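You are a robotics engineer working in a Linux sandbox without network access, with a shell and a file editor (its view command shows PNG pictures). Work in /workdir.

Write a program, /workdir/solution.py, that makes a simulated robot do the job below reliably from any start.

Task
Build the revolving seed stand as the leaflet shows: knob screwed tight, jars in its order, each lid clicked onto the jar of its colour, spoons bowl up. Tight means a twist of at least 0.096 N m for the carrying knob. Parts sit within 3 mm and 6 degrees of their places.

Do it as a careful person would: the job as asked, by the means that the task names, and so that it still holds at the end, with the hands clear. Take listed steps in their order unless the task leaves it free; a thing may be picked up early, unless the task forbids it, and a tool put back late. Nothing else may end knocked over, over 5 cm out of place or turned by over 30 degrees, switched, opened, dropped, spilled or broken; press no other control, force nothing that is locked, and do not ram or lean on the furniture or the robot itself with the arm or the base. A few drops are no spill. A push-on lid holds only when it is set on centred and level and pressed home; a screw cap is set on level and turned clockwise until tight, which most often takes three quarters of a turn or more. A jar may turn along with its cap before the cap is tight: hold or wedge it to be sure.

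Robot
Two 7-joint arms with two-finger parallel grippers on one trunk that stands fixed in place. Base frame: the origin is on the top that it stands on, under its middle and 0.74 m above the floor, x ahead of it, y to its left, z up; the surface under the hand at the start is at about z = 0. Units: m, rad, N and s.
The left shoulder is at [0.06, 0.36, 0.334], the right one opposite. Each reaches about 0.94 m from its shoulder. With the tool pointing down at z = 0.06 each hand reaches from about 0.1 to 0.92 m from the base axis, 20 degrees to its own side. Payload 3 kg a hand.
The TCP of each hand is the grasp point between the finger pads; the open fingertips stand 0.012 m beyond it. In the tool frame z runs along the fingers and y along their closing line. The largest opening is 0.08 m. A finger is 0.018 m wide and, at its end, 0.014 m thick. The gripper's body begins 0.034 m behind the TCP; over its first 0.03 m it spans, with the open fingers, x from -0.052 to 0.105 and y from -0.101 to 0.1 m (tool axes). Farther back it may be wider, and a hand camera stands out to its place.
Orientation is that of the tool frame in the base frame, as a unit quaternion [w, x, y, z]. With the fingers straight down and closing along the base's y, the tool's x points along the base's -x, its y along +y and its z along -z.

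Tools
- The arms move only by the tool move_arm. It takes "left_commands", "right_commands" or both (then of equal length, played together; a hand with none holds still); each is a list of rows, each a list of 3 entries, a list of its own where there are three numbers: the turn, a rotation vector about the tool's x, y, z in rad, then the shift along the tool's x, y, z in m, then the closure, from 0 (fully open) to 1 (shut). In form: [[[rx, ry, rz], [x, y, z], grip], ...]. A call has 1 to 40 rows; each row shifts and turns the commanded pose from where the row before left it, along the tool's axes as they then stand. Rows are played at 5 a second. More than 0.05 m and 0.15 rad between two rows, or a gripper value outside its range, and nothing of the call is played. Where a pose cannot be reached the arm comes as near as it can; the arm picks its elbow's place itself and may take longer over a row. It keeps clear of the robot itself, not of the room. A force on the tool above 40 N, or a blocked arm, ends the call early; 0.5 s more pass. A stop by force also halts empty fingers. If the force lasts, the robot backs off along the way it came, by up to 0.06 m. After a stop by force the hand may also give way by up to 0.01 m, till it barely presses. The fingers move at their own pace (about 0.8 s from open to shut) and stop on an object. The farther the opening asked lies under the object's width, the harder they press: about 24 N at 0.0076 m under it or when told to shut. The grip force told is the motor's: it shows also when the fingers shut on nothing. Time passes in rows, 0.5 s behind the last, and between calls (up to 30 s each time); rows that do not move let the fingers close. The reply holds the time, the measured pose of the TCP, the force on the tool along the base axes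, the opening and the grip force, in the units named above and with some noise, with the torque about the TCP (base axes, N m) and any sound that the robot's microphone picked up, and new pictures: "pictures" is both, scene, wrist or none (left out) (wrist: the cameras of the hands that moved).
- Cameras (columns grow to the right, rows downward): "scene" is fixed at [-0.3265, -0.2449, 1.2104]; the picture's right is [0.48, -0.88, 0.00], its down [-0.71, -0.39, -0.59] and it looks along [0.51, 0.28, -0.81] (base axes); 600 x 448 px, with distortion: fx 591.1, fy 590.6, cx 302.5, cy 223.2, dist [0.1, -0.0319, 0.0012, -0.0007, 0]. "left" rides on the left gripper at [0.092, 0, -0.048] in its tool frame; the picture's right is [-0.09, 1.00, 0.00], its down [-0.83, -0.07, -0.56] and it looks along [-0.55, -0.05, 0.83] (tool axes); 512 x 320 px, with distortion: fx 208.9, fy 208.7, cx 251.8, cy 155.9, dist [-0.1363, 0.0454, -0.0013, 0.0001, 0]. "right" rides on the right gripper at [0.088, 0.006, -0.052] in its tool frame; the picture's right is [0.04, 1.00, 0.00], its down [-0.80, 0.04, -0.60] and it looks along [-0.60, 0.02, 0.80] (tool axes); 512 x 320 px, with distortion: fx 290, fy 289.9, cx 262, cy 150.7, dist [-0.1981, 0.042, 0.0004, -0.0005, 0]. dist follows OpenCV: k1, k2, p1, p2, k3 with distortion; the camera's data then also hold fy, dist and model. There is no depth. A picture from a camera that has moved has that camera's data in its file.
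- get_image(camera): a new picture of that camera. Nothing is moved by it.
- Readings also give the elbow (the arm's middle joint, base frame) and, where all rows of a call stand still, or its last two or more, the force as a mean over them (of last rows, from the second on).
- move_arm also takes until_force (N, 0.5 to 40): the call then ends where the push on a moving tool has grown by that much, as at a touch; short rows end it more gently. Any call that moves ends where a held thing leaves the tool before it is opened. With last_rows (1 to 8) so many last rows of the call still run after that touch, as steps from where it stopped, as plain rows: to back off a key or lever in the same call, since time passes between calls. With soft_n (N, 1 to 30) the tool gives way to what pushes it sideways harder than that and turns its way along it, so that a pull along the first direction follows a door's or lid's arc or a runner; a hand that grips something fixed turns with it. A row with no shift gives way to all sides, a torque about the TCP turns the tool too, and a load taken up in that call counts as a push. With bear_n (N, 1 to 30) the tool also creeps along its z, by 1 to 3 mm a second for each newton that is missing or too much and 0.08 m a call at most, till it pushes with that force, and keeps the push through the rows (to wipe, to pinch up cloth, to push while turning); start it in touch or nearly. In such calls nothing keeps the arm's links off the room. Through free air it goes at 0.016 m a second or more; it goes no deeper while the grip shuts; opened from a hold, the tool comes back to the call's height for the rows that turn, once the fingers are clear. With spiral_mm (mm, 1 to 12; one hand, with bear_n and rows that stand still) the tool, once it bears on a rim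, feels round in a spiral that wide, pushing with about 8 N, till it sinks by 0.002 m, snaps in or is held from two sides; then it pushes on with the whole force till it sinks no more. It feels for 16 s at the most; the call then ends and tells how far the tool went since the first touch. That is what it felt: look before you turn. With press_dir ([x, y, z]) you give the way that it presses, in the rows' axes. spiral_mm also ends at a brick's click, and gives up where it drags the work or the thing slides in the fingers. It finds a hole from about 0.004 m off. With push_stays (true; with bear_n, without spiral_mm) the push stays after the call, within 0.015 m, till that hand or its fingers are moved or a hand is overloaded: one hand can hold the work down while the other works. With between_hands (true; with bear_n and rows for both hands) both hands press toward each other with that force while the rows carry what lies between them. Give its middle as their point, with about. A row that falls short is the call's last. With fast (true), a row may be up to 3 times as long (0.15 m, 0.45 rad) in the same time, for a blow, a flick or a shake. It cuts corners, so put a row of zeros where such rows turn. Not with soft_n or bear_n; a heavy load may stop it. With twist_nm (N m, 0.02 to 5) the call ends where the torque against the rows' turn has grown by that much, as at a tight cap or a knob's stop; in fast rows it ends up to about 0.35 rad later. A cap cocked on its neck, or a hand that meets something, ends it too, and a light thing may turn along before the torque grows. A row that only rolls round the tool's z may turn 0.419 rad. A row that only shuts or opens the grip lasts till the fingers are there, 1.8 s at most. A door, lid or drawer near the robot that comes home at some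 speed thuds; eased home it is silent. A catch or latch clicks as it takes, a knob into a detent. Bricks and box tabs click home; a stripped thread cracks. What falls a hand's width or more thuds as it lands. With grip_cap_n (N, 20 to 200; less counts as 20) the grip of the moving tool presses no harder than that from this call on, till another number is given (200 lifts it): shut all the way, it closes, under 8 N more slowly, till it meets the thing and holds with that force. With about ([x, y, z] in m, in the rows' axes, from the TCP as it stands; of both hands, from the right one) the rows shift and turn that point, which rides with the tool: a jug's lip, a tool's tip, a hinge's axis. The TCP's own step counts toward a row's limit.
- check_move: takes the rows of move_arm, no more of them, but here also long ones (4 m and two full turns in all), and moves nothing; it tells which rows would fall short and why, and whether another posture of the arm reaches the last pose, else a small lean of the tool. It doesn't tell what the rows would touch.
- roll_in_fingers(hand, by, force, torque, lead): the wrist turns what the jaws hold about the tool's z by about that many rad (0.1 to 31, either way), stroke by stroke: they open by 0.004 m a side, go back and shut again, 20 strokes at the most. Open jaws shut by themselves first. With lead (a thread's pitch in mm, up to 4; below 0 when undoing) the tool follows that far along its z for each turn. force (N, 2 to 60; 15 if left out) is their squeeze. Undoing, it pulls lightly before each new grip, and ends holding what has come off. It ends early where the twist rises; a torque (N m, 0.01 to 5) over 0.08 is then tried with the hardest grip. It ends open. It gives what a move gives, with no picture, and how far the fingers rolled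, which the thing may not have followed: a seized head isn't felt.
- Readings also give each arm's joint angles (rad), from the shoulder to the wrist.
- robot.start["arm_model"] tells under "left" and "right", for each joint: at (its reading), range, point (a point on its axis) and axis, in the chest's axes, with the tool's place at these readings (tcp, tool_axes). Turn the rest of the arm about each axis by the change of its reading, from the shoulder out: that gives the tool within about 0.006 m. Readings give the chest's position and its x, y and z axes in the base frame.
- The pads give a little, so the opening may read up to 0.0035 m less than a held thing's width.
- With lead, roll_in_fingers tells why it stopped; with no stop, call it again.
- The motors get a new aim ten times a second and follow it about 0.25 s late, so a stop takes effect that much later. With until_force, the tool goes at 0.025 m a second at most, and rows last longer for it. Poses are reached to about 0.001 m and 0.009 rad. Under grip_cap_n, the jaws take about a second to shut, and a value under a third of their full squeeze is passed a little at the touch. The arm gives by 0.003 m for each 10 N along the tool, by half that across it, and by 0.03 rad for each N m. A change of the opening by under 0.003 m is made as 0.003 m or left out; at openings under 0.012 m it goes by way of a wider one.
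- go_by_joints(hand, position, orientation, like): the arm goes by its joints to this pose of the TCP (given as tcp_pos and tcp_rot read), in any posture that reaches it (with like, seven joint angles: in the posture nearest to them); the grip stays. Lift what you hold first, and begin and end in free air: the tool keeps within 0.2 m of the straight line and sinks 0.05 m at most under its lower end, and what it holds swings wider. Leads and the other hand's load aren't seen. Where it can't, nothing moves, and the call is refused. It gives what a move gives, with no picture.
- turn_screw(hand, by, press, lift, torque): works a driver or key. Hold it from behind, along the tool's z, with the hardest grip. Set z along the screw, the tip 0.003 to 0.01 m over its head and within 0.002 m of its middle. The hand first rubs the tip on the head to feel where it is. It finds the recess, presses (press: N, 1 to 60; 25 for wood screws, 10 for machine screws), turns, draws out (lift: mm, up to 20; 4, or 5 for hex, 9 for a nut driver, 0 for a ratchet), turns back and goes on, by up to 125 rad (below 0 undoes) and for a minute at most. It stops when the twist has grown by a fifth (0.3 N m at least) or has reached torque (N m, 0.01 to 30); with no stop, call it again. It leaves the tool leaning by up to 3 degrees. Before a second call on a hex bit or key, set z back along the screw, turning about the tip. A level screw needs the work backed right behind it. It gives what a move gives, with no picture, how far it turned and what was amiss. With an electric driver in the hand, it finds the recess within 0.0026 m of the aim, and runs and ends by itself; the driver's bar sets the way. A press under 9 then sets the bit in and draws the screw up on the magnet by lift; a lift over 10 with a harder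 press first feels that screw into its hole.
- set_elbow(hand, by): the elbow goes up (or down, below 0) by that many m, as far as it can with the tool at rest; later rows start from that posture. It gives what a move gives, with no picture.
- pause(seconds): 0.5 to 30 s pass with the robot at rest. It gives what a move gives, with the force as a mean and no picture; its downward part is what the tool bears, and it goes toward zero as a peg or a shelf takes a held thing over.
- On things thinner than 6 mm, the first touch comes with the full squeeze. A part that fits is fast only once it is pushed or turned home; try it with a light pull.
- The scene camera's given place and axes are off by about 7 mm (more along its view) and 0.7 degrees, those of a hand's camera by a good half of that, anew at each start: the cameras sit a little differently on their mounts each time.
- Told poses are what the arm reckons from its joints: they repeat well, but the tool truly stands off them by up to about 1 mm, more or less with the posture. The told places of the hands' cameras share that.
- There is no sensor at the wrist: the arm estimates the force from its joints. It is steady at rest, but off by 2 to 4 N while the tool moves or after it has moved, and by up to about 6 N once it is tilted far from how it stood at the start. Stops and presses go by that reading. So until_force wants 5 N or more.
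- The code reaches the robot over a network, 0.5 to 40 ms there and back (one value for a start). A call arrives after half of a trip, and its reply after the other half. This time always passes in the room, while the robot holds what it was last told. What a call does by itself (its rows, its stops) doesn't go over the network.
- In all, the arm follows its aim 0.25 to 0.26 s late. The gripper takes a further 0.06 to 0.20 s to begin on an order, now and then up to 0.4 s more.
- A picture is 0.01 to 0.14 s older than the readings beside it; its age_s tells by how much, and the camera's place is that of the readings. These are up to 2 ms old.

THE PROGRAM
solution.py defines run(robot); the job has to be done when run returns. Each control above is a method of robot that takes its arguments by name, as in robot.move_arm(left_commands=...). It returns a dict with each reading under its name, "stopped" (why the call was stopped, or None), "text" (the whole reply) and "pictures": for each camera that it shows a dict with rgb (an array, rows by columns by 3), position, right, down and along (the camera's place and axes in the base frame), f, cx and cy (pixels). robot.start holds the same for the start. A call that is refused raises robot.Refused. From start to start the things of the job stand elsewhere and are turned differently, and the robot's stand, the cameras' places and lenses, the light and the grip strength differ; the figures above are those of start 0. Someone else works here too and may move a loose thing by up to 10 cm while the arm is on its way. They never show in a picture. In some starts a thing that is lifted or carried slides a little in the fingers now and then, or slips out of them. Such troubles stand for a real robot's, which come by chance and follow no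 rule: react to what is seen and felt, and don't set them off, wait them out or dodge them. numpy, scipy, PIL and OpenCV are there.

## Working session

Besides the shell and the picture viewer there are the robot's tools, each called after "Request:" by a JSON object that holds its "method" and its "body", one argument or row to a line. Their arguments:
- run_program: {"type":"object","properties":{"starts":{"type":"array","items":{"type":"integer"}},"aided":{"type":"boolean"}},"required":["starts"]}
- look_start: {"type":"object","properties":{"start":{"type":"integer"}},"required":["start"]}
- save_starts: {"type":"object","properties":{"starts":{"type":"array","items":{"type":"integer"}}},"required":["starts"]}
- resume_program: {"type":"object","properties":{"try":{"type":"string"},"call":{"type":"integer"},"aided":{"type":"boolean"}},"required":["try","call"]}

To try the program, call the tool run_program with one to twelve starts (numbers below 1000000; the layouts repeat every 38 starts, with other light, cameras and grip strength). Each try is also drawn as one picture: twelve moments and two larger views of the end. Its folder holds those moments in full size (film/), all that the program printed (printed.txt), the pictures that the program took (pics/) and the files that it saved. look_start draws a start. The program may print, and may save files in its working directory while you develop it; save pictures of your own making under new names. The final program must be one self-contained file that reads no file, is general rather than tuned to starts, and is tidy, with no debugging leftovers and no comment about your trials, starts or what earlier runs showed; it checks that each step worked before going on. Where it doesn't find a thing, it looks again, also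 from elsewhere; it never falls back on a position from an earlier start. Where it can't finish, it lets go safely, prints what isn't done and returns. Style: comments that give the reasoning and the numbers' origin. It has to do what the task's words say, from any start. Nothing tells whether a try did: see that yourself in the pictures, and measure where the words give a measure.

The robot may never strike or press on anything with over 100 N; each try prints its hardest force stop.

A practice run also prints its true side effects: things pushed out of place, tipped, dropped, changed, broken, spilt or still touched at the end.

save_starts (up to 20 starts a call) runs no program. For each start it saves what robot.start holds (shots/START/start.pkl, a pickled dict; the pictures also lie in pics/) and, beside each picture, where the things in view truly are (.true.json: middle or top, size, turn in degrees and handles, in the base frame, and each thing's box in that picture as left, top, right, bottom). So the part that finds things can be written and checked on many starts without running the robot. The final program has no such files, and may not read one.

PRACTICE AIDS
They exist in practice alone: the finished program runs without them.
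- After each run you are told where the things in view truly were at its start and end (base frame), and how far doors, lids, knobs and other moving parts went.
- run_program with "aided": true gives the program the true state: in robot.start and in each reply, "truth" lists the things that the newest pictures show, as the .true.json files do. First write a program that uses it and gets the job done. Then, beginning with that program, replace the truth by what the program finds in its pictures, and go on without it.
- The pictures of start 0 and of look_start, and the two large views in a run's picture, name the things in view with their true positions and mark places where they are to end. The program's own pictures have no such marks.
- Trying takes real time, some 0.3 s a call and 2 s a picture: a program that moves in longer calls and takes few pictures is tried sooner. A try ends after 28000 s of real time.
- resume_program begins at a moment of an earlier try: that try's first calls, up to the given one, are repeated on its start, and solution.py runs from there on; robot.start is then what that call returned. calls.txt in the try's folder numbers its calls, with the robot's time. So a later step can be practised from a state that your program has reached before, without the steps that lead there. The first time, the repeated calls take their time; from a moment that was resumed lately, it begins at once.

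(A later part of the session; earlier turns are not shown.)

```bash
cd /workdir && cat dev/p1_base.py dev/p2_things.py
```

```text
"""Build the revolving seed stand with two arms and their hand cameras.

Lengths are in mm and angles in rad; they are converted to metres only where the robot is
called. A hand pose is (x, y, z, yaw, lean): with yaw and lean 0 the fingers point down and the
camera is on the robot's side, and a positive lean swings the camera up, about the closing line.
"""
import itertools
import re
from contextlib import contextmanager, suppress
from copy import copy
from dataclasses import dataclass, field, replace
from functools import cached_property

import cv2
import numpy as np
from scipy.ndimage import gaussian_filter1d
from scipy.spatial.transform import Rotation

UP = np.array([0.0, 0.0, 1.0])


class Setback(Exception):
    """A step did not work out; the caller looks again and retries."""


class NoWay(Setback):
    """A pose can't be reached; nothing has moved."""


def heading(angle):
    """Level unit vector(s) at these angles from the base's x."""
    return np.stack([np.cos(angle), np.sin(angle), np.zeros_like(angle, float)], -1)


def wrap(angle, period=2 * np.pi):
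    return (angle + period / 2) % period - period / 2


def unit(vectors):
    return vectors / (np.linalg.norm(vectors, axis=-1, keepdims=True) + 1e-12)


def apart(a, b):
    """Distance between two places, seen from above."""
    return float(np.hypot(a[0] - b[0], a[1] - b[1]))


def turn(rotation_vector):
    return Rotation.from_rotvec(rotation_vector).as_matrix()


def turn_between(axes_from, axes_to):
    """Rotation vector, in the first axes, that leads to the second."""
    return Rotation.from_matrix(axes_from.T @ axes_to).as_rotvec()


def tool_axes(poses):
    return Rotation.from_euler("ZY", np.asarray(poses)[..., 3:] + [0, np.pi]).as_matrix()


def at_height(pose, z):
    return np.r_[pose[:2], z, pose[3:]]


def raised(pose, by):
    return at_height(pose, pose[2] + by)



# ---------------------------------------------------------------------------------------------
# The things
# ---------------------------------------------------------------------------------------------

AROUND = heading(np.arange(48) * np.pi / 24)
THIRDS = np.arange(3) * 2 * np.pi / 3
COLOURS = ("green", "pink", "yellow")


def circle(z, radius, offset=0.0, angle=0.0):
    """An edge as rows of (point, tangent)."""
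    around = heading(np.linspace(0, 2 * np.pi, int(np.clip(6 * radius, 24, 144)), endpoint=False))
    return np.stack([radius * around + offset * heading(angle) + z * UP, np.cross(UP, around)], 1)


def straight(a, b):
    points = np.linspace(a, b, 30)
    return np.stack([points, unit(np.gradient(points, axis=0))], 1)


class Shape:
    """A kind of part, with its z along its axis and its origin in the middle of its underside.

    profile: (z, radius[, radius along y]) from the bottom up, the solid whose outline is sought.
    marks: other edges that show. colour: log ratios red/green, green/blue and log brightness, each
    less the table's, so that light and colour cast drop out. patch: (z, radius) of the disc that
    shows this colour. leeway: how far the brightness may stray. period: the turn after which it
    looks the same, if it isn't round. bulk: the rings (inner radius, outer radius, top) that the hand keeps off.
    tray: the radius of a thin floor that hides what is under it.
    """

    def __init__(self, profile=(), marks=(), colour=None, patch=None, leeway=0.35, period=0, bulk=(), tray=0):
        self.colour, self.patch, self.leeway, self.period, self.tray = colour, patch, leeway, period, tray
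        self.marks = np.concatenate([np.zeros((0, 2, 3)), *marks])
        self.profile = np.array([(row[0], row[1], row[-1]) for row in profile], float)
        if not profile:
            return
        self.bulk = bulk or [(0, self.profile[:, 1:].max(), self.profile[-1, 0])]
        _, self.radius, self.height = np.max(self.bulk, axis=0)
        levels = [self.profile[0] * [1, 0, 0], self.profile[0]]
        for a, b in zip(self.profile, self.profile[1:]):
            levels += list(np.linspace(a, b, int((b[0] - a[0]) / 2.5) + 2)[1:])
        z, wide, deep = np.array(levels + [self.profile[-1] * [1, 0, 0]]).T
        self.mesh = mesh = np.c_[wide, deep, z][:, None] * (AROUND + UP)
        onward = np.roll(mesh, -1, 1)
        self.face_centres = (mesh[1:] + mesh[:-1] + onward[1:] + onward[:-1]) / 4
        self.face_normals = np.cross(onward[1:] - mesh[:-1], mesh[1:] - onward[:-1])
        rims = [radius * AROUND + z * UP for _, radius, top in bulk for z in (0, top)]
        self.surface = np.array([*mesh, *rims])[:, ::4].reshape(-1, 3)

    def edges(self, eye):
        """The marks, and the outline: where faces toward the eye meet faces turned from it."""
        if not len(self.profile):
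            return self.marks
        mesh, shown = self.mesh, ((eye - self.face_centres) * self.face_normals).sum(-1) > 0
        level = np.stack([mesh, unit(np.roll(mesh, -1, 1) - np.roll(mesh, 1, 1))], 2)[1:-1]
        rising = np.stack([(mesh[1:] + mesh[:-1]) / 2, unit(mesh[1:] - mesh[:-1])], 2)
        return np.concatenate([self.marks, level[shown[1:] != shown[:-1]],
                               rising[shown != np.roll(shown, 1, 1)]])

    def holds(self, points):
        """Which points lie over 0.4 mm deep in the solid; less would let an outline hide itself."""
        (x, y, z), (levels, wide, deep) = np.moveaxis(points, -1, 0), self.profile.T
        within = np.hypot(x / np.interp(z, levels, wide - 0.4), y / np.interp(z, levels, deep - 0.4)) < 1
        in_tray = (np.hypot(x, y) < self.tray) & (z > 0) & (z < 2.6)
        return in_tray | within & (z > levels[0] + 0.4) & (z < levels[-1] - 0.4)


# The sizes of the parts, measured in close pictures.
HOLE_RING, SOCKET_RING = 43.0, 54.0  # the plate's jar holes, and the spoon sockets opposite them
STEEL = (-0.04, -0.12, 0.15)
FOOT = Shape([(3.2, 61.7), (10.5, 61.9), (14, 45), (16, 4), (90, 4), (91, 3.2)],
             colour=(-0.21, 0, -0.65), patch=(12, 62), bulk=[(0, 62, 15), (0, 5, 91)])
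BEARING = Shape([(0.3, 18.3), (10, 18.8)], [circle(10, 18.8), circle(9.5, 4.4)],
                STEEL, (8, 19), leeway=0.7)
DISH = Shape([(3, 11.8), (17.8, 11.8)], [circle(17.8, 11.8), circle(17.8, 4.2), circle(9.7, 72.8)],
             STEEL, (6, 73), leeway=0.7, bulk=[(0, 73, 3), (70, 73, 10), (0, 12, 18)], tray=72)
SLEEVE = Shape([(0.9, 9.9), (15, 9.9)], colour=(-0.03, -0.09, -1.0), patch=(8, 11))
PLATE = Shape([(0.3, 72), (3.4, 72), (3.5, 11.7), (19.6, 11.7)],
              [circle(19.6, 11.7), circle(19.6, 4.2)]
              + [circle(3.5, 21.9, HOLE_RING, angle) for angle in THIRDS]
              + [circle(16.5, 6, -SOCKET_RING, angle) for angle in THIRDS],
              STEEL, (4, 72), leeway=0.7, period=THIRDS[1], bulk=[(0, 72, 4), (47, 61, 17), (0, 12, 20)])
KNOB = Shape([(0, 11.9), (4, 11.9), (8.5, 8), (30, 7), (36, 8.8), (40, 14), (45, 15.1), (52.5, 15.1),
              (57.7, 11.7)], colour=(0.28, 0.18, -0.54), patch=(15, 22))
SPOON = Shape([(0, 3), (76, 3), (80, 2.6, 6.3), (84, 3.2, 8.3), (88.5, 3.4, 9), (93, 3.2, 8.4),
               (97, 2.6, 6.9), (100, 1.8, 4.6), (102, 0.6, 1)],
              colour=(0.22, 0.7, -0.3), patch=(88, 9), period=np.pi)
# Clear glass hardly shows, so a jar is told by its seeds and its coloured band.
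JARS = {name: Shape([(2.5, 19), (44, 19), (44.1, 20.9), (51.6, 21.1)], [circle(51.6, 21.1)],
                    colour, (40, 21), bulk=[(0, 21, 62)])
        for name, colour in zip(COLOURS, [(-0.18, 0.34, -0.3), (0.23, -0.21, 0), (0.14, 0.51, 0)])}
LIDS = {name: Shape([(0.6, 23.1), (11.4, 23.3), (12, 22)], colour=colour, patch=(9, 24))
        for name, colour in zip(COLOURS, [(-0.5, 0.33, -0.36), (0.63, -0.47, 0), (0.16, 0.8, 0.26)])}
BANDS = {JARS[name]: LIDS[name].colour for name in COLOURS}
BLOCK = Shape([(0, 80, 14), (32, 80, 14)])  # as far as it hides the spoons
FINISHED = Shape([(0, 76), (140, 76)], bulk=[(0, 76, 97), (0, 16, 140)])  # the room that the stand will take

# How a loose part can rest: (tilt of its axis, height of its origin, where along it the colour shows).
# The knob lies on the rims of its base and head. A spoon stands in its block, or lies.
RESTS = {shape: [(0, 0, shape.patch[0]), (np.pi / 2, shape.radius, shape.height / 2), (np.pi, shape.height, 3)][:count]
         for count, shapes in ((1, (FOOT, DISH, PLATE)), (2, (BEARING, SLEEVE, *JARS.values())), (3, LIDS.values()))
         for shape in shapes}
RESTS[KNOB] = [(np.radians(86), 11.9, 32), (0, 0, 48)]
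RESTS[SPOON] = [(0, 8, 88), (np.pi / 2, 3.2, 88)]
SLANT = 0.15  # up to this tilt a part counts as standing; the pads square it as they shut

# The leaflet is an A3 sheet that leans back by 30 degrees. Its origin is on the table, under the
# middle of its view "from above"; x points away from the reader and y to the reader's left.
SHEET = np.array([[0, -1, 0], [0.5, 0, 0.866]])
SHEET_CORNERS = np.array([(-335, 253), (-335, -44), (85, -44), (85, 253)]) @ SHEET + 44 * UP
LEAFLET = Shape(marks=[straight(a, b) for a, b in zip(SHEET_CORNERS, SHEET_CORNERS[1:])]
                + [circle(0, 36)[::3, :, :2] @ SHEET + [44 * UP, 0 * UP]])
PRINTED = [(-0.45, 0.2, -0.55), (0.5, -0.4, -0.2), (0.16, 0.7, 0.05)]  # the three lids in that view
# The wall rises behind the table's far edge, which shows on both sides of the leaflet.
WALL = Shape(marks=[straight((0, side * 260, 0), (0, side * 580, 0)) for side in (-1, 1)])


@dataclass
class Handling:
    width: float  # between the pads
    grip: float  # the TCP's height over the part's origin
    entry: float = 0  # the origin's height over the table as it meets its seat's mouth
    home: float = 0  # and when it is all the way on
    pinch: float = 0  # where along it the pads take it from the side, if they can
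    floor: float = 0  # the part's own face under the fingertips
    leans: tuple = (0, 0.36, 0.72, -0.45)


SPINDLE_TOP = 91.0
# The palm is 34 mm behind the TCP, so the two lowest parts go down the spindle only in a leaning hand.
HANDLING = {
    FOOT: Handling(8, 66),
    BEARING: Handling(36.5, 13.5, SPINDLE_TOP, 16.3, pinch=5, leans=(0.72,)),
    DISH: Handling(23.7, 17, SPINDLE_TOP, 26.4, floor=3.5, leans=(0.72,)),
    SLEEVE: Handling(18.5, 15, SPINDLE_TOP, 44.5, pinch=9),
    PLATE: Handling(23.7, 17, SPINDLE_TOP, 59.6, floor=3.5),
    KNOB: Handling(29, 48, SPINDLE_TOP, 79.8, pinch=47, leans=(0,)),
    SPOON: Handling(6, 71.5, 76.2, 29.3, pinch=65),
    **{shape: Handling(41, 57, 63.2, 29.3, pinch=50) for shape in JARS.values()},
    **{shape: Handling(46.2, 13.5, 91.3, 83, pinch=6) for shape in LIDS.values()},
}


@dataclass(eq=False)
class Thing:
    name: str
    shape: Shape
    place: np.ndarray = None  # None while it isn't known
    axes: np.ndarray = field(default_factory=lambda: np.eye(3))
    tumbled: bool = False  # it may have ended on any face, and hasn't been seen from close by since
    held_at: np.ndarray = None  # where a hand last had it

    @property
    def yaw(self):
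        """Where its x points, or its axis if it lies."""
        return np.arctan2(*self.axes[1::-1, 2 if self.lying else 0])

    @property
    def tilt(self):
        return np.arccos(np.clip(self.axes[2, 2], -1, 1))

    @property
    def upright(self):
        return self.tilt < SLANT

    @property
    def lying(self):
        return SLANT <= self.tilt < np.pi - SLANT

    @property
    def propped(self):
        """Whether it has fallen onto something else."""
        tilt, lift, _ = self.rests[0]
        return abs(self.tilt - tilt) > SLANT or abs(self.place[2] - lift) > 2.5

    @property
    def handling(self):
        return HANDLING[self.shape]

    @property
    def rests(self):
        return sorted(RESTS[self.shape], key=lambda rest: abs(rest[0] - self.tilt))

    @property
    def middle(self):
        return self.along(self.shape.height / 2)

    @property
    def surface(self):
        return self.shape.surface @ self.axes.T + self.place

    def along(self, z):
        return self.place + z * self.axes[:, 2]

    def local(self, points):
        return (points - self.place) @ self.axes

    def come_to_rest(self):
        """Let go on the table, it drops into the nearest of its resting poses."""
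        tilt, lift, _ = self.rests[0]
        self.place, self.axes = at_height(self.place, lift), turn(self.yaw * UP) @ turn([0, tilt, 0])
        return self

    def become(self, other):
        self.place, self.axes = other.place, other.axes

    def move(self, shift, rotation, pivot):
        self.place, self.axes = pivot + shift + rotation @ (self.place - pivot), rotation @ self.axes
        return self
```

```bash
cd /workdir && cat dev/p2_vision.py; cat v/show.py; cat v/ck.sh v/sb.sh
```

```text
# ---------------------------------------------------------------------------------------------
# Seeing
# ---------------------------------------------------------------------------------------------

# How far a fit may move a thing: standard deviations of x, y, z and of the turns about them.
ON_TABLE = (10, 10, 0.05, 0.001, 0.001, 0.3)
IN_SEAT = (10, 10, 0.3, 0.03, 0.03, 0.3)
ON_STAND = (10, 10, 0.2, 0.001, 0.001, 0.3)
IN_HAND = (1, 0.1, 0.2, 0.003, 0.003, 0.02)  # the pads centre a thing, but it can slide between them
SWUNG = (2, 0.1, 0.5, 0.005, 0.08, 0.02)  # and a long one swings at a touch
ON_ITS_WAY = (2, 2, 5, 0.05, 0.05, 0.3)
ANYHOW = (10, 10, 10, 0.2, 0.2, 0.2)
SEEN = 0.3  # the least agreement with the pictures at which an outline counts as found


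def freedom_of(loose):
    """A spoon has play in its block; all else lies flat on the table, unless it is propped."""
    return ON_ITS_WAY if loose.propped else IN_SEAT if loose.shape is SPOON else ON_TABLE


def sample(image, pixels):
    """The image between its pixels; zero outside."""
    grid = pixels.reshape(-1, pixels.shape[-2], 2).astype(np.float32)
    return cv2.remap(image, grid, None, cv2.INTER_LINEAR).reshape(*pixels.shape[:-1], -1)


def grain(rgb, clear):
    """Each pixel's edge direction, and whether the pixel is clear.

    The angle is doubled, so that it doesn't matter which side is the darker one. All steps over
    about 4 grey levels a pixel count alike, and clutter averages out to zero.
    """
    smooth = cv2.GaussianBlur(rgb, (0, 0), 0.9)
    x, y = np.gradient(smooth, axis=1), np.gradient(smooth, axis=0)
    xx, xy, yy = (cv2.transform(product, np.ones((1, 3)) / 3) for product in (x * x, x * y, y * y))
    scale = clear / (xx + yy + 4 ** 2)
    return np.dstack([(xx - yy) * scale, 2 * xy * scale, clear])


class View:
    """A new picture from a hand's camera."""

    def __init__(self, arm, picture):
        self.arm, self.picture = arm, picture
        self.told_axes = Rotation.from_matrix(
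            np.array([picture[key] for key in ("right", "down", "along")]).T).as_matrix()
        self.rgb = picture["rgb"].astype(np.float32)
        self.clear = np.zeros(self.rgb.shape[:2], np.float32)
        self.clear[4:-4, 4:-4] = 1
        for side in (-1, 1):
            finger = np.array([(x, side * (arm.width / 2 + y), z) for x in (-10, 10) for y, z in
                               ((0, 12), (14, 12), (0, -13), (22, -6), (20, -36), (52, -36))])
            self.blank(arm.tcp + finger @ arm.axes.T)
        self.grain = grain(self.rgb, self.clear)

    def blank(self, points):
        """Rule out the part of the picture that a body covers, and 3 pixels round it."""
        hull = cv2.convexHull(self.project(points).clip(-2000, 2000).astype(np.int32))
        self.clear = cv2.polylines(cv2.fillConvexPoly(self.clear.copy(), hull, 0), [hull], True, 0, 6)

    def without(self, things):
        view = copy(self)
        for thing in things:
            view.blank(thing.surface)
        return view

    def softened(self, place, blur):
        """With its edges spread by so many mm at a place, so that a coarse search can't step over them."""
        view = copy(self)
        view.grain = cv2.GaussianBlur(self.grain, (0, 0), blur * self.picture["f"] / np.linalg.norm(self.eye - place))
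        return view

    def shows(self, points):
        return sample(self.clear, self.project(np.atleast_2d(points))).min() > 0.99

    @property
    def eye(self):
        return (np.array(self.picture["position"]) * 1000 - self.arm.table * UP
                + self.told_axes @ self.arm.mount[:3])

    def project(self, points):
        lens = self.picture
        k1, k2, p1, p2, _ = lens["dist"]
        seen = (points - self.eye) @ (self.told_axes @ turn(self.arm.mount[3:]))
        x, y = (seen[..., k] / np.maximum(seen[..., 2], 1) for k in (0, 1))
        # The lens's polynomial holds only as far as the picture's corners.
        reach = 1.6 * (lens["cx"] ** 2 + lens["cy"] ** 2) / lens["f"] ** 2
        square = np.minimum(x * x + y * y, reach)
        scale = 1 + square * (k1 + k2 * square) + 2 * (p1 * y + p2 * x) * (square < reach)
        return np.stack([lens["f"] * (x * scale + p2 * square) + lens["cx"],
                         lens["fy"] * (y * scale + p1 * square) + lens["cy"]], -1)

    def outline(self, group, others=()):
        """The group's edge points that nothing hides, and their normals in the picture."""
        eye, found = self.eye, []
        for thing in group:
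            edges = thing.shape.edges(thing.local(eye)) @ thing.axes.T
            edges[:, 0] += thing.place
            found.append(edges)
        edges = np.concatenate(found)
        cells = (self.project(edges[:, 0]) / 2).round() @ [1, 1000]  # one point in two pixels will do
        edges = edges[np.unique(cells, return_index=True)[1]]
        for thing in [*group, *others]:
            if len(thing.shape.profile) and apart(thing.place, group[0].place) < 170:
                steps = np.arange(1, 2 * thing.shape.height + 60, 2.5)[:, None, None]
                rays = edges[:, 0] + steps * unit(eye - edges[:, 0])
                edges = edges[~thing.shape.holds(thing.local(rays)).any(0)]
        onward = unit(self.project(edges[:, 0] + 0.1 * edges[:, 1]) - self.project(edges[:, 0]))
        return edges[:, 0], onward[:, ::-1] * [1, -1]

    def agreement(self, points, normals):
        """Sums over outline points: how well the picture's edges run along them, and how many show."""
        if not len(normals):
            return np.zeros((2, *points.shape[:-2]))
        cosine, sine, clear = np.moveaxis(sample(self.grain, self.project(points)), -1, 0)
        x, y = normals.T
        return np.array([cosine @ (x * x - y * y) + sine @ (2 * x * y), clear.sum(-1)])

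    def offsets(self, points, normals, reach):
        """For each outline point: the pixels to the strongest edge near it, and whether there is one."""
        steps = np.arange(-reach - 1, reach + 1.1, 0.2)
        pixels = self.project(points)
        colours = sample(self.rgb, pixels[:, None] + steps[:, None] * normals[:, None])
        change = np.linalg.norm(gaussian_filter1d(colours, 3, axis=1, order=1, mode="nearest"), axis=2) * 5
        peaks = change[:, 1:-1] * (change[:, 1:-1] >= np.maximum(change[:, 2:], change[:, :-2]))
        best = np.argmax(peaks * np.exp(-(steps[1:-1] / reach) ** 2), 1)
        return steps[1:-1][best], (peaks.max(1) > 4) & (sample(self.clear, pixels)[:, 0] > 0.99)

    @cached_property
    def tints(self):
        """Every pixel's colour as in Shape.colour. Most of the space between the arms is bare table."""
        red, green, blue = cv2.split(np.log(self.rgb + 10))
        tints = np.dstack([red - green, green - blue, (red + green) / 2])
        pixels = self.project(level_grid((300, 0), (150, 450), 15))
        seen = sample(self.clear, pixels)[..., 0] > 0.99
        return tints - np.median(sample(tints, pixels)[seen] if seen.sum() > 50 else tints[self.clear > 0], 0)

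    def likeness(self, colour, leeway):
        """0 to 1 for each pixel. Cameras differ in saturation, so strong colours get more room."""
        spread = np.r_[np.array([0.05, 0.07]) + 0.25 * np.abs(colour[:2]), leeway]
        return (np.exp(-0.5 * (((self.tints - colour) / spread) ** 2).sum(2)) * self.clear).astype(np.float32)


def colour_match(thing, views):
    """0 to 1: how well the pictures show a thing's colour. Of a lying jar that is the band's, which tells its ends."""
    shape, colour, (z, radius) = thing.shape, thing.shape.colour, thing.shape.patch
    centre = thing.along(z) if thing.tilt < 1 or shape is SPOON else thing.middle
    if abs(thing.tilt - np.pi / 2) < 0.57 and shape in BANDS:
        centre, radius, colour = thing.along(48) + 21 * unit(UP - thing.axes[2, 2] * thing.axes[:, 2]), 3, BANDS[shape]
    points = centre + np.concatenate([share * min(radius, shape.radius) * AROUND[::4] for share in (0.3, 0.65)])
    total, count = sum(sample(np.dstack([view.likeness(colour, shape.leeway), view.clear]),
                              view.project(points)).sum(0) for view in views)
    return total / (count + 1)


def faces_right(lid, views):
    """Whether a lid is the way up that it is taken to be: its top is evenly lit, its inside dark by the wall."""
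    votes = 0
    for view in views:
        facing = unit(lid.local(view.eye))[2]
        points = lid.along(12 * (facing > 0)) + np.multiply.outer([6, 18], AROUND) @ lid.axes.T
        if view.shows(points) and np.linalg.norm(view.eye - lid.place) < 350:  # from afar, the wall is a pixel wide
            middle, by_the_wall = sample(view.tints, view.project(points))[..., 2]
            hollow = np.median(middle) - np.percentile(by_the_wall, 25) > 0.15
            votes += facing ** 3 * (-1 if hollow else 1)
    return votes >= 0


def either_way(reach, step, direction=UP):
    """Shifts or turns along a direction, from -reach to reach."""
    count = int(reach / step + 0.5)
    return np.outer(step * np.arange(-count, count + 1), direction)


def level_grid(centre, reach, step):
    """Points on the table, as rows by columns by 3."""
    counts = np.broadcast_to(reach, 2) // step
    x, y = np.meshgrid(*[middle + step * np.arange(-n, n + 1) for middle, n in zip(centre, counts)])
    return np.dstack([x, y, 0 * x]).astype(float)


def search(group, views, shifts=0 * UP, turns=(0 * UP,), others=(), pivot=None):
    """Try these shifts and turns on a rigid group; leave it where its outline lies best on edges.

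    Returns the mean agreement there: 0.4 to 0.9 on the thing itself, about 0 on anything else.
    """
    pivot = group[0].place if pivot is None else pivot
    shifts = np.reshape(shifts, (-1, 1, 3))
    scores = []
    for rotation in turns:
        turned = [replace(thing).move(0, turn(rotation), pivot) for thing in group]
        outlines = [view.outline(turned, [thing for thing in others if thing not in group]) for view in views]
        total, count = sum(view.agreement(points + shifts, normals)
                           for view, (points, normals) in zip(views, outlines))
        scores.append(total / (count + 15))  # the 15 keeps a few stray points from scoring high
    far = np.linalg.norm(shifts[:, 0, :2], axis=1)  # of two places that are about as good, the nearer wins
    row, column = np.unravel_index(np.argmax(scores - 0.006 * far.clip(0, 10)), np.shape(scores))
    for thing in group:
        thing.move(shifts[column, 0], turn(turns[row]), pivot)
    return scores[row][column]


def leverage(slopes, arms, axes):
    """Pixels across each edge for a shift along these axes and a turn about them."""
    return np.c_[slopes @ axes, np.cross(arms, slopes) @ axes]


def fit(groups, views, freedom, others=(), arms=(), reaches=(5, 3, 2, 1.5, 1.5)):
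    """Draw rigid groups onto the nearest edges, to a fraction of a pixel (weighted Gauss-Newton).

    The freedom counts about a group's first thing, along level axes that are turned with it.
    With arms, their cameras' mounts are fitted too; these are told to about 4 mm and 0.4 degrees.
    """
    spread = np.concatenate([freedom] * len(groups) + [(4, 4, 6, 0.008, 0.008, 0.008)] * len(arms))
    moved = np.concatenate([np.zeros(6)] * len(groups) + [arm.mount for arm in arms])
    frames = [turn(group[0].yaw * UP) for group in groups]
    for reach in reaches:
        normal_matrix, pull = np.diag(spread ** -2), -moved / spread ** 2
        for (index, group), view in itertools.product(enumerate(groups), views):
            points, normals = view.outline(group, [thing for thing in others if thing not in group])
            if not len(points):
                continue
            offsets, found = view.offsets(points, normals, reach)
            slopes = ((view.project(points + 0.01 * np.eye(3)[:, None]) - view.project(points))
                      * normals).sum(2).T / 0.01
            rows = np.zeros((len(points), len(spread) // 6, 6))
            rows[:, index] = leverage(slopes, points - group[0].place, frames[index])
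            if view.arm in arms:
                rows[:, len(groups) + arms.index(view.arm)] = -leverage(slopes, points - view.eye, view.told_axes)
            rows = rows.reshape(len(points), -1)
            weighted = rows.T * found / (1 + (offsets / (reach / 3)) ** 2)
            normal_matrix += weighted @ rows
            pull += weighted @ offsets
        steps = np.linalg.solve(normal_matrix, pull)
        moved += steps
        for group, frame, step in zip(groups, frames, steps.reshape(-1, 6)):
            pivot = group[0].place
            for thing in group:
                thing.move(frame @ step[:3], turn(frame @ step[3:]), pivot)
        for arm, mount in zip(arms, moved.reshape(-1, 6)[len(groups):]):
            arm.mount = mount.copy()


def slanted_fits(thing, views, centre):
    """The three likeliest poses, at any slant, of a thing whose coloured patch is near a point."""
    (along, radius), found = thing.shape.patch, []
    flat = radius > 50  # the foot, the dish and the plate are too wide to turn over in a fall
    step, reach = min(11 / max(along, radius), 0.3), max(0.7 * radius, 10)
    shifts = level_grid((0, 0), reach, reach / 5)[:, :, None] + either_way(reach, reach / 5)
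    views = sorted(views, key=lambda view: np.linalg.norm(view.eye - centre))
    soft = [view.softened(centre, 5 if flat else 2) for view in views[:6]]
    for tilt in np.arange(0, 1.1 if flat else np.pi + step / 2, step):
        for yaw in np.linspace(0, 2 * np.pi, int(2 * np.pi * abs(np.sin(tilt)) / step) + 1, endpoint=False):
            axes = turn(yaw * UP) @ turn([0, tilt, 0])
            trial = replace(thing, place=centre - along * axes[:, 2], axes=axes)
            if trial.surface[:, 2].min() > -reach:
                found.append((search([trial], soft, shifts), trial))
    for _, trial in sorted(found, key=lambda sighting: -sighting[0])[:3]:
        search([trial], soft, shifts / 4, either_way(thing.shape.period / 2, 0.1, trial.axes[:, 2]))
        fit([[trial]], views, ANYHOW, reaches=(8, 6, 4, 3, 2, 1.5)[0 if flat else 2:])
        yield trial


TABLE_STEP = 3
TABLE = level_grid((330, 0), (480, 760), TABLE_STEP)


def colour_map(views, colour, z, leeway=0.35):
    """How much each place at this height over the table has the colour, in all views that show it."""
    total, count = cv2.split(sum(sample(np.dstack([view.likeness(colour, leeway), view.clear]),
                                        view.project(TABLE + z * UP)) for view in views))
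    return total / (count + 0.5)


def ring_map(views, z, radius):
    """How well a level circle about each place lies on edges, in all views that show it."""
    total = 0
    for view in views:
        pixels = view.project(TABLE + z * UP)
        total += grain(sample(view.rgb, pixels), cv2.erode(sample(view.clear, pixels), None))
    x, y, _ = cv2.split(level_grid((0, 0), radius + 6, TABLE_STEP))
    ring, doubled = np.exp(-((np.hypot(x, y) - radius) / 3) ** 2), 2 * np.arctan2(y, x)
    cosine, sine, count = (cv2.filter2D(layer, -1, kernel * ring / ring.sum()) for layer, kernel
                           in zip(cv2.split(total), (np.cos(doubled), np.sin(doubled), 1)))
    return np.maximum(cosine + sine, 0) / (count + 1)


def blurred(chart, radius):
    return cv2.GaussianBlur(chart, (0, 0), radius / TABLE_STEP)


def blobs(chart, radius):
    """High where a patch of about this radius stands out from what is round it."""
    return blurred(chart, radius / 2) - blurred(chart, 1.2 * radius)


def peaks(chart, count, spacing, least=0):
    """The places of a chart's highest peaks."""
    for _ in range(count):
        if chart.max() <= least:
            break
        place = TABLE.reshape(-1, 3)[np.argmax(chart)]
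        chart = np.where(np.linalg.norm(TABLE - place, axis=2) < spacing, -1, chart)
        yield place
# show.py run start i j k ... -> /tmp/s.png with believed outlines
exec(open('/workdir/v/off.py').read())
def load(run,st): return pickle.load(open(f'/workdir/runs/{run}_start{st}/log.pkl','rb'))
def state(L,i,j=None):
    j=min(i+2,len(L)-1) if j is None else j
    R=Room(); R.shoulders=SH; p=L[j]
    for t in R.parts+[R.leaflet,R.wall,R.block]: t.place,t.axes=p['things'][t.name]
    R.built=[t for t in R.parts if t.name in p['built']]; R.clockwise=True
    return R
def view(L,i,j=None):
    p=L[i]; q=p if j is None else L[j]; a=FA(p['hand'],q['table']); a.mount=q['mount']; return views_of([p],{p['hand']:a})[0]
if __name__=='__main__' and len(sys.argv)>3 and sys.argv[0].endswith('show.py'):
    L=load(*sys.argv[1:3]); ims=[]
    for s in sys.argv[3:]:
        i=int(s.split(':')[0]); R=state(L,i,int(s.split(':')[1]) if ':' in s else i)
        im=draw(view(L,i),R.solids(),2,R.screens).copy(); cv2.putText(im,s,(10,30),0,1,(0,255,0),2); ims.append(im)
    cv2.imwrite('/tmp/s.png',mont(ims,2 if len(ims)<5 else 3,.85 if len(ims)<5 else .6))
# ck.sh run start from to : condensed log with checks
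awk -v a=$3 -v b=$4 '$1+0>=a && $1+0<=b' /workdir/runs/$1_start$2/log.txt | sed -E 's/  */ /g; s/check (l|r)[a-z]* hand would fall short: (row [0-9]+)(, [0-9]+)*/\1 \3/; s/the arm would meet//; s/ \(1 is at the shoulder\)//; s/ m and / /; s/rad; another posture.*/A/; s/rad; no clear posture.*/NO/; s/stopped in row.*limit at/LIMIT/; s/.the readings are.*//; s/.until_force.: /uf/' | cut -c1-150
# setbacks only
grep -E ' ! |cpu' /workdir/runs/$1_start$2/log.txt | grep -v go_by | sed -E 's/  */ /g; s/ the / /g' | cut -c1-${W:-120}
```

```bash
cd /workdir && cat dev/hooks.py | head -120; cat v/off.py | head -40
```

```text
# ======================= development hooks (not part of the final program) =======================
import sys,pickle,time,traceback,functools
np.set_printoptions(precision=2,suppress=True,linewidth=250)
_D=dict(n=0,pics=[],truth={},clock=0,depth=0,B=None)
def LOG(*a):
    with open('log.txt','a') as f: print(f"{_D['n']:4d} {_D['clock']:6.1f}"+' '*_D['depth'],*a,file=f)
_print=print
def print(*a,**k):
    if 'file' not in k and sys.exc_info()[1] and not isinstance(sys.exc_info()[1],Setback): LOG('! PYERROR',traceback.format_exc()[-900:])
    if 'file' not in k: LOG('PRINT',*a); a=[a[0][:70]]
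    if 'file' not in k and a[0].startswith(('Setback','The knob')): _D['sb']=_D.get('sb',-1)+1; return
    if 'file' not in k: a=[a[0],_D.get('sb')]
    _print(*a,**k)
_NAMES={'iron stand foot':'foot','thrust bearing':'bearing','turning dish':'dish','spacer sleeve':'sleeve','jar plate':'plate','carrying knob':'knob','seed spoon':'spoon','steel canister lid':'canister'}
def _tn(n): return _NAMES.get(n,n.replace('seed ','').replace('jar lid','lid'))
def _cmp(t):
    if t.place is None: return f'{t.name}:None'
    T=_D['truth'].get('spoon' if t.shape is SPOON else t.name); s=f'{t.name}{t.place.round(1)}t{np.degrees(t.tilt):.1f}'
    if not T: return s
    u=min(T,key=lambda u:apart(np.array(u['centre'])*1000,t.middle)); e=t.middle+_D['arm'].table*UP-np.array(u['centre'])*1000
    return s+f" err{e.round(1)}T{u['tilt']}"
class _Robot:
    def __init__(s,r): s.r=r; s.start=r.start; s.Refused=r.Refused
    def __getattr__(s,name):
        def call(**k):
            r=getattr(s.r,name)(**k); _D['n']+=1; _D['clock']=r.get('clock',_D['clock'])
            if name=='get_image':
                g={}
                for t in r.get('truth') or []: g.setdefault(_tn(t['name']),[]).append(t)
                _D['truth'].update(g); _D['last']=r.get('truth')
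            if name=='check_move' and 'short' in r['text']: LOG('check',r['text'][:260].replace('\n',' '))
            if name=='go_by_joints': LOG('! go_by_joints',k['hand'],_D['B'].arms[k['hand']=='right'].joints,r['text'][:100])
            if name=='move_arm':
                h='left' if 'left_commands' in k else 'right'; o={a:b for a,b in k.items() if 'commands' not in a and a!='press_dir'}
                x=' | '.join(l[:200] for l in r['text'].split('\n') if not l.startswith(('stops so far','clock','left_','right_','chest','left joints','right joints'))).replace("the force on the tool changed by as much as was asked; the commanded pose now lies on the row's line, as far along as the tool got",'touch')
                LOG('.',h[0],len(k[h+'_commands']),o or '',(np.array(r[h+'_tcp_pos'])*1000).round(1),'F',np.array(r[h+'_contact_force']).round(0),'M',r[h+'_ft_torque'][2],'w',round(r[h+'_gripper_width']*1000,1),r[h+'_gripper_force'],x)
            return r
        return call
def _wrap(cls,name,after=None,before=None):
    f=getattr(cls,name)
    @functools.wraps(f)
    def g(self,*a,**k):
        if before: LOG('>',name,before(self,*a,**k))
        _D['depth']+=1
        try: r=f(self,*a,**k)
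        except Setback as e:
            if not getattr(e,'told',0): e.told=1; LOG('!',name,e,'score',_D.get('score'),_D.get('who'))
            raise
        finally: _D['depth']-=1
        if after: LOG('<',name,after(self,r,*a,**k))
        return r
    setattr(cls,name,g)
_search=search
def search(g,*a,**k):
    r=_search(g,*a,**k); _D['score']=round(float(r),2)
    if len(g[-1].shape.profile): _D['who']=_cmp(g[-1])
    return r
_view=Arm.view
def _v(a):
    _D['arm']=a; v=_view(a); p=dict(v.picture); rm=a.room
    p.update(hand=a.side,tcp=a.tcp+a.table*UP,axes=a.axes,w=a.width,truth=_D.get('last'),n=_D['n'],mount=a.mount,table=a.table,load=a.load and a.load.name,built=[t.name for t in rm.built],flags={t.name:(t.tumbled,t.held_at) for t in rm.parts},cw=rm.clockwise,spread=rm.spread,things={t.name:(t.place,t.axes) for t in rm.parts+[rm.leaflet,rm.wall,rm.block]})
    _D['pics'].append(p); LOG('. pic',len(_D['pics'])-1); return v
Arm.view=_v
_wrap(Room,'find_leaflet',lambda s,r,v:(s.leaflet.place,round(np.degrees(s.leaflet.yaw)),s.clockwise,'wall',s.leaflet.local(s.wall.place),round(np.degrees(s.wall.yaw)),_D['score']))
_wrap(Room,'find_all',lambda s,r,*a:' '.join(c for c in (_cmp(t) for t in s.parts) if 'err' not in c or max(abs(float(x)) for x in c.split('err[')[1].split(']')[0].split()[:2])>4))
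_wrap(Room,'see_stand',lambda s,r,*a,**k:f'{r:.2f} '+_cmp(s.foot)+(f' plate yaw {np.degrees(s.plate.yaw):.1f} t{np.degrees(s.plate.tilt):.1f} {s.plate.place-s.foot.place}' if s.plate in s.built else ''))
_wrap(Builder,'calibrate',lambda s,r,a:(a.side,round(a.table,2),a.mount*[1,1,1,1e3,1e3,1e3]),lambda s,a:a.mount*[1,1,1,1e3,1e3,1e3])
_wrap(Builder,'see_part',lambda s,r,p,v:f"{_D['score']} "+_cmp(p))
_wrap(Builder,'see_load',lambda s,r,a:f"{_D['score']} {a.in_hand.place} {a.in_hand.axes[:,2]} "+_cmp(a.load),lambda s,a:f'{a.in_hand.place} {a.in_hand.axes[:,2]}')
_wrap(Builder,'take',None,lambda s,w:f'=== {w.part.name} {w.arm.side} {w.pick.round(1)} -> {w.drop.round(1)} seat={w.to_seat}')
_wrap(Room,'see_on_seat',lambda s,r,*a:f"{r} {_D['score']} {_D['who']}")
_wrap(Builder,'start',lambda s,r,w:f'miss {(w.part.place-s.room.seat(w.part)).round(1)}')
for _n in ('lower','click','screw'): _wrap(Builder,_n,lambda s,r,a,p:f'felt {p.place[2]-p.handling.home:.1f}')
_wrap(Builder,'drag',None,lambda s,w:f'=== DRAG {w.part.name} {w.arm.side} {w.pick.round(1)} -> {w.drop.round(1)}')
_wrap(Builder,'carry_stand',None,lambda s,w:f'=== STAND {w.part.name} {w.arm.side} {w.pick.round(1)} -> {w.drop.round(1)}')
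_wrap(Builder,'see_tumbled',lambda s,r,p:_cmp(p))
for _n in ('inspect','approach','set_down','advance','drive_home','survey'): _wrap(Builder,_n)
_sight=Room.sightings
def _s(s,t,v,tr):
    o=list(_sight(s,t,v,tr))
    if t.tumbled and o: LOG('< sight',t.name,[(round(float(a),2),b.middle.round().astype(int).tolist(),round(np.degrees(b.tilt))) for a,b in sorted(o,key=lambda x:-x[0])[:3]])
    return o
Room.sightings=_s
DROPS={}  # name -> (height, lean): let it fall once, to practise the recovery
_lift=Builder.lift
def _l(s,arm):
    _lift(s,arm); part=arm.load
    if part.name in DROPS:
        z,lean=DROPS.pop(part.name); spot=s.planner.free_spots(replace(part,shape=KNOB,axes=turn([0,1.5,0])))[0]
        poses=arm.poses(at_height(spot,z),ANY_YAW,lean); c,pose=best_pose(arm,poses,arm.rate(poses,60,[part]),True)
        LOG('! TEST DROP',part.name,pose,c); arm.travel(pose); arm.load=None; arm.grip(70); part.place=None; part.tumbled=True
        arm.line(at_height(arm.pose,220)); arm.line(np.r_[arm.pose[:4],0]); raise Setback('test drop')
Builder.lift=_l
_init=Builder.__init__
STATE=None
def _i(s,r):
    if STATE: r.start={**STATE['start'],**r.start}
    _init(s,r); _D['B']=s; _D['arm']=s.arms[0]; rm=s.room
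    if not STATE: return
    for t in rm.parts+[rm.leaflet,rm.wall,rm.block]:
        p,a=STATE['things'][t.name]; t.place=None if p is None else np.array(p); t.axes=np.array(a)
    rm.built=[t for t in rm.parts if t.name in STATE['built']]; s.clicked=list(rm.built); rm.clockwise=STATE['cw']; rm.spread=np.array(STATE['spread'])
    for a in s.arms:
        if a.side in STATE: a.mount=np.array(STATE[a.side][0]); a.table=STATE[a.side][1]; a.calibrated=True; a.read(r.start); a.trust_reading(1)
Builder.__init__=_i
_run=run
def run(robot):
    try: _run(_Robot(robot))
    except BaseException: LOG('! CRASH',traceback.format_exc()); raise
    finally: LOG('< cpu',round(time.process_time())); pickle.dump(_D['pics'],open('log.pkl','wb'))
import pickle,time,sys,os
sys.path.insert(0,'/workdir/v')
for f in ('p1_base','p2_things','p2_vision','p2_room','p3_arm'): exec(compile(open(f'/workdir/dev/{f}.py').read(),f'/workdir/dev/{f}.py','exec'))
from mont import mont
np.set_printoptions(precision=2,suppress=True,linewidth=200)
class FA:
    def __init__(s,side,table=-5.): s.side=side; s.mount=np.zeros(6); s.table=table
def views_of(L,arms):
    out=[]
    for p in L:
        a=arms[p['hand']]
        if isinstance(p['tcp'],tuple): a.tcp,a.axes,a.width=p['tcp'][0]*1000-a.table*UP,p['tcp'][1],p.get('w',.08)*1000
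        else: a.tcp,a.axes,a.width=p['tcp']-a.table*UP,p['axes'],p['w']
        out.append(View(a,p))
    return out
NAMES={'iron stand foot':'foot','thrust bearing':'bearing','turning dish':'dish','spacer sleeve':'sleeve','jar plate':'plate','carrying knob':'knob','seed spoon':'spoon','steel canister lid':'canister'}
def tname(n): return NAMES.get(n,n.replace('seed ','').replace('jar lid','lid'))
def draw(view,things,k=2,others=()):
    im=cv2.resize(view.picture['rgb'][...,::-1],None,fx=k,fy=k,interpolation=cv2.INTER_CUBIC); im[cv2.resize(view.clear,None,fx=k,fy=k)<.5,0]=160
    for t in things:
        if t.place is None: continue
        P,n=view.outline([t],[o for o in others if o is not t])
        for q in (view.project(P).clip(-99,999)+.5)*k-.5: cv2.circle(im,(int(q[0]*8),int(q[1]*8)),5,(0,0,255),-1,cv2.LINE_AA,3)
    return im[::-1,::-1]
SH=[np.array([60,360,334.]),np.array([60,-360,334.])]
```

```bash
cd /workdir && for s in 17 8 18 32 9; do echo == $s; W=110 sh v/sb.sh 045 $s; done
```

```text
== 17
1111 1118.0 ! drive_home green lid isn't home score 0.59 green lid[382.9 172.7 82.6]t1.2 err[-1.2 0.6 -2.2]T0
1595 1548.0 ! inspect spoon 3 has left its place score 0.53 spoon 3[415.7 128.4 54.7]t0.7 err[-0.8 -1. 25.1]T0
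1673 1662.3 ! inspect spoon 3 has left its place score 0.52 spoon 3[414.2 128.4 51.8]t0.7 err[-1.3 -1.1 22.2]T
1751 1774.5 ! inspect spoon 3 has left its place score 0.59 spoon 3[415.6 128.7 54.2]t0.6 err[-0.8 -1.7 24.6]T
1833 1890.0 ! inspect spoon 3 has left its place score 0.53 spoon 3[416.2 128.8 54.8]t0.4 err[-0.2 -1.3 25.2]T
1911 2002.4 ! inspect spoon 3 has left its place score 0.53 spoon 3[415.8 128.3 51.9]t0.2 err[-0.2 -1.8 22.3]T
1989 2119.6 ! inspect spoon 3 has left its place score 0.52 spoon 3[416.3 128.6 50.3]t0.4 err[ 0.2 -0.7 20.7]T
2067 2236.5 ! inspect spoon 3 has left its place score 0.55 spoon 3[416.1 127.9 54.5]t1.1 err[ 0.2 -0.8 24.9]T
2148 2371.8 < cpu 520
== 8
 165 180.0 ! drive_home bearing isn't home score 0.76 bearing[344.6 77.9 22.8]t3.0 err[-0.6 0.1 1.2]T2
 212 235.8 ! take right arm stopped in row 3 (right hand): force on tool passed its limit at 63 N (the reading
 263 307.6 ! take right arm stopped in row 10 (right hand): force on tool passed its limit at 40 N (the readin
 307 362.6 ! take right arm stopped in row 5 (right hand): force on tool passed its limit at 40 N (the reading
 351 417.3 ! take right arm stopped in row 4 (right hand): force on tool passed its limit at 40 N (the reading
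 395 472.6 ! take right arm stopped in row 5 (right hand): force on tool passed its limit at 40 N (the reading
 442 527.1 ! take right arm stopped in row 2 (right hand): force on tool passed its limit at 62 N (the reading
 512 637.7 ! take left arm stopped in row 28 (left hand): force on tool passed its limit at 135 N (the reading
 554 686.8 ! take right arm stopped in row 5 (right hand): force on tool passed its limit at 40 N (the reading
 601 740.5 ! take right arm stopped in row 2 (right hand): force on tool passed its limit at 52 N (the reading
 648 794.6 ! take right arm stopped in row 10 (right hand): force on tool passed its limit at 58 N (the readin
 699 860.3 ! take left arm stopped in row 10 (left hand): force on tool passed its limit at 54 N (the readings
1674 1809.5 ! approach yellow jar slipped out of fingers score 0.65 yellow jar[159.8 -1.4 35.2]t0.2 err[-0.2 -
1806 1910.7 ! set_down yellow jar slipped out of fingers score 0.49 yellow jar[152.9 -40. 51.1]t90.0 err[-0.3 
2342 2358.6 ! drive_home spoon 2 isn't home score 0.56 spoon 2[449.7 -30.1 47.9]t1.4 err[-1.6 1.1 18.3]T0
2489 2558.7 < cpu 367
== 18
 795 876.9 ! see_part green jar isn't where it was score 0.05 green jar[ 305.8 -399.9 -0. ]t0.0 err[ 15.8 -85.
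1316 1291.6 ! click green lid didn't click score 0.41 green lid[ 327.9 -191.4 100.1]t9.5 err[ 8. -2.2 -2.6]T0
1486 1523.4 ! click green lid didn't click score 0.37 green lid[ 320.9 -189.7 103.4]t6.8 err[0.2 0.5 0.8]T0
1623 1702.4 ! click green lid didn't click score 0.46 green lid[ 323.5 -187.5 104.6]t9.2 err[ 8.6 -2.2 2.9]T0
1872 1958.7 ! start left arm out of reach score 0.41 pink lid[ 246.3 -202. 99.7]t18.4 err[-0.4 -0.6 -2.2]T0
2149 2277.4 ! see_part spoon 1 isn't where it was score 0.0 spoon 1[ 450.6 -361.7 7.7]t1.3 err[ 0.6 -1.2 -0.2]
2227 2351.4 ! see_part spoon 1 isn't where it was score 0.26 spoon 1[ 451.3 -361.8 7.8]t1.4 err[ 1.4 -1.3 -0.1
2305 2424.4 ! see_part spoon 1 isn't where it was score 0.21 spoon 1[ 450.3 -360.6 7.8]t1.4 err[ 0.3 -0.2 -0.1
2418 2546.0 ! drive_home spoon 1 isn't home score 0.56 spoon 1[ 234.9 -147.1 47. ]t1.3 err[ 2.5 1.9 17.1]T4
2805 2835.2 ! start left arm out of reach score 0.65 spoon 3[291.2 116.5 35.8]t91.4 err[ 0.9 -0.9 -3.1]T90
2810 2837.0 ! set_down left arm finds no clear way score 0.65 spoon 3[291.2 116.5 35.8]t91.4 err[ 0.9 -0.9 -3.
2851 2898.1 ! carry_stand left arm out of reach score 0.61 spoon 2[ 325.2 -141.1 29.3]t0.0 err[ 0.2 0.9 -0.3]T
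3061 3161.2 < cpu 598
== 32
 202 185.2 ! approach bearing slipped out of fingers score 0.55 bearing[ 69.5 -92.4 30.5]t11.5 err[ 1.8 -1.7 -
1746 841.8 ! take left arm out of reach score 0.58 knob[227.2 -3.4 11.9]t86.0 err[-0.5 0.5 0.1]T86
2283 1537.0 ! approach pink lid slipped out of fingers score 0.52 pink lid[180.6 190.3 34.9]t0.2 err[0.6 0.2 0
2908 2109.8 ! inspect spoon 1 has left its place score 0.65 spoon 1[315.4 110.4 31. ]t0.1 err[-0.5 3.3 1.2]T2
2970 2194.6 ! drive_home spoon 1 isn't home score 0.54 spoon 3[369.6 30. 29.3]t0.0 err[ 0.6 0. -0.2]T0
3047 2323.5 < cpu 628
== 9
 96 127.0 ! set_down pink lid slipped out of fingers score 0.5 pink lid[ 239.3 -124.3 37. ]t0.3 err[ 0.3 -0.2 
 363 271.0 ! set_down yellow lid slipped out of fingers score 0.57 yellow lid[ 457.6 -144.2 35.7]t0.2 err[-0.4
 470 360.5 ! set_down bearing slipped out of fingers score 0.45 bearing[ 69.1 -77.3 34.3]t6.9 err[ 2.6 -0.2 -0
 617 515.8 ! approach bearing slipped out of fingers score 0.58 bearing[425.7 144.9 34.9]t6.9 err[-0.3 -0.5 0.
1666 1507.5 ! see_part pink lid isn't where it was score 0.04 pink lid[383.4 9.7 0. ]t0.0 err[ -7.6 -3.3 -15.1
1873 1653.4 ! see_part pink lid isn't where it was score 0.23 pink lid[371.1 107.2 23.3]t90.0 err[19.3 18.9 17
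2115 1811.0 ! set_down right arm stopped in row 5 (right hand): arm was blocked (forearm on something outside)
2268 1920.5 ! set_down right arm stopped in row 2 (right hand): arm was blocked (forearm on something outside)
2571 2146.9 ! approach pink lid slipped out of fingers score 0.51 pink lid[329.6 163.5 35.4]t0.1 err[-1.4 0.5 
3293 2767.4 ! start spoon 2 didn't go in score 0.53 spoon 2[312.8 -77. 83.6]t2.9 err[-1.1 1.5 -3.1]T19
3482 2996.7 ! approach left arm finds no clear way score 0.58 spoon 3[ 407.5 -228.1 13.1]t74.8 err[ -0.1 -0.7 
3649 3221.3 ! start spoon 3 didn't go in score 0.6 spoon 3[ 403.6 -115.4 84.9]t0.7 err[-0.2 -0.9 -2.2]T1
3807 3447.0 ! start spoon 3 didn't go in score 0.59 spoon 3[ 406.1 -116.7 86.9]t3.9 err[-0.4 -0.1 -2.4]T4
3970 3676.0 ! inspect spoon 1 has left its place score 0.5 spoon 1[ 320.7 -160.4 32.1]t1.6 err[1.3 2.1 2. ]T4
4050 3802.7 < cpu 829
```

```bash
cd /workdir && sh v/ck.sh 045 17 1575 1600 | grep -v '^.* \. [lr] ' | head -30; python3 v/show.py 045 17 168:171 169:171
```

```text
1576 1521.7 . pic 168
1579 1523.0 . pic 169
1581 1524.2 < see_on_seat True 0.5 spoon 3[415.5 129.7 30.6]t0.5 err[-0.9 0.6 0.8]T0
1581 1524.2 < see_stand 0.53 foot[361.6 135.5 0.6]t0.4 err[-0.2 0.7 0.3]T0 plate yaw 53.9 t0.2 [ 0.43 0.46 59.24]
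1590 1545.4 . pic 170
1593 1546.7 . pic 171
1595 1548.0 < see_stand 0.56 foot[361.8 133.7 1.1]t0.4 err[-0. -1. 1.]T0 plate yaw 53.8 t0.3 [ 0.31 0.6 59.25]
1595 1548.0 < see_on_seat True 0.62 green lid[388.2 168.3 83.9]t1.0 err[ 0.1 -0.8 -0.7]T0
1595 1548.0 < see_on_seat True 0.55 pink lid[379.5 94.7 84.2]t2.0 err[-0.7 -1.1 -0.4]T0
1595 1548.0 < see_on_seat True 0.71 yellow lid[320.2 138.8 84.2]t0.3 err[ 0.2 -1.2 -0.4]T0
1595 1548.0 < see_on_seat True 0.5 spoon 1[330.1 89.7 31. ]t1.1 err[-0.3 -0.4 1.4]T0
1595 1548.0 < see_on_seat True 0.52 spoon 2[341. 183. 30.8]t0.5 err[ 1.1 -0.5 1.2]T0
1595 1548.0 < see_on_seat True 0.53 spoon 3[415.7 128.4 54.7]t0.7 err[-0.8 -1. 25.1]T0
1595 1548.0 ! inspect the spoon 3 has left its place score 0.53 spoon 3[415.7 128.4 54.7]t0.7 err[-0.8 -1. 25.1]T0
1595 1548.0 PRINT Setback: the spoon 3 has left its place.
```

View /tmp/s.png

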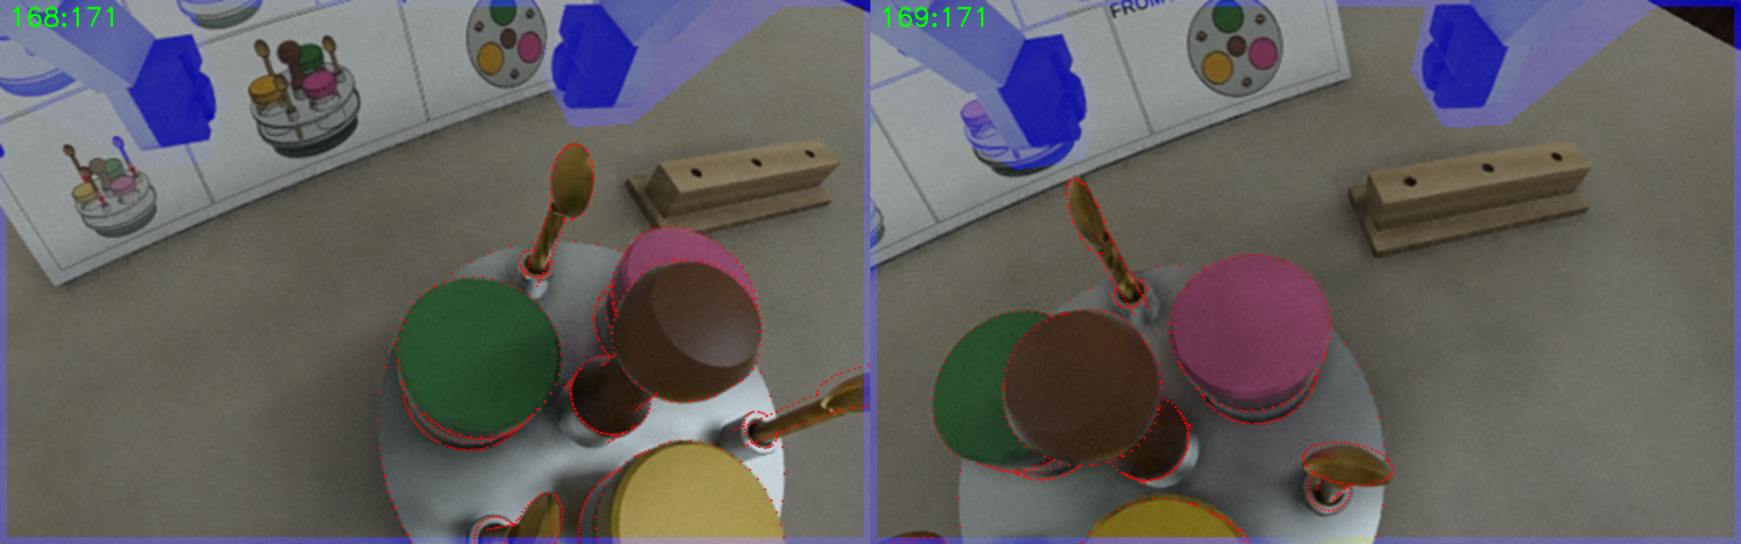

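```bash
cd /workdir && python3 v/show.py 045 17 170:171 171:171
```

```text
(no output)
```

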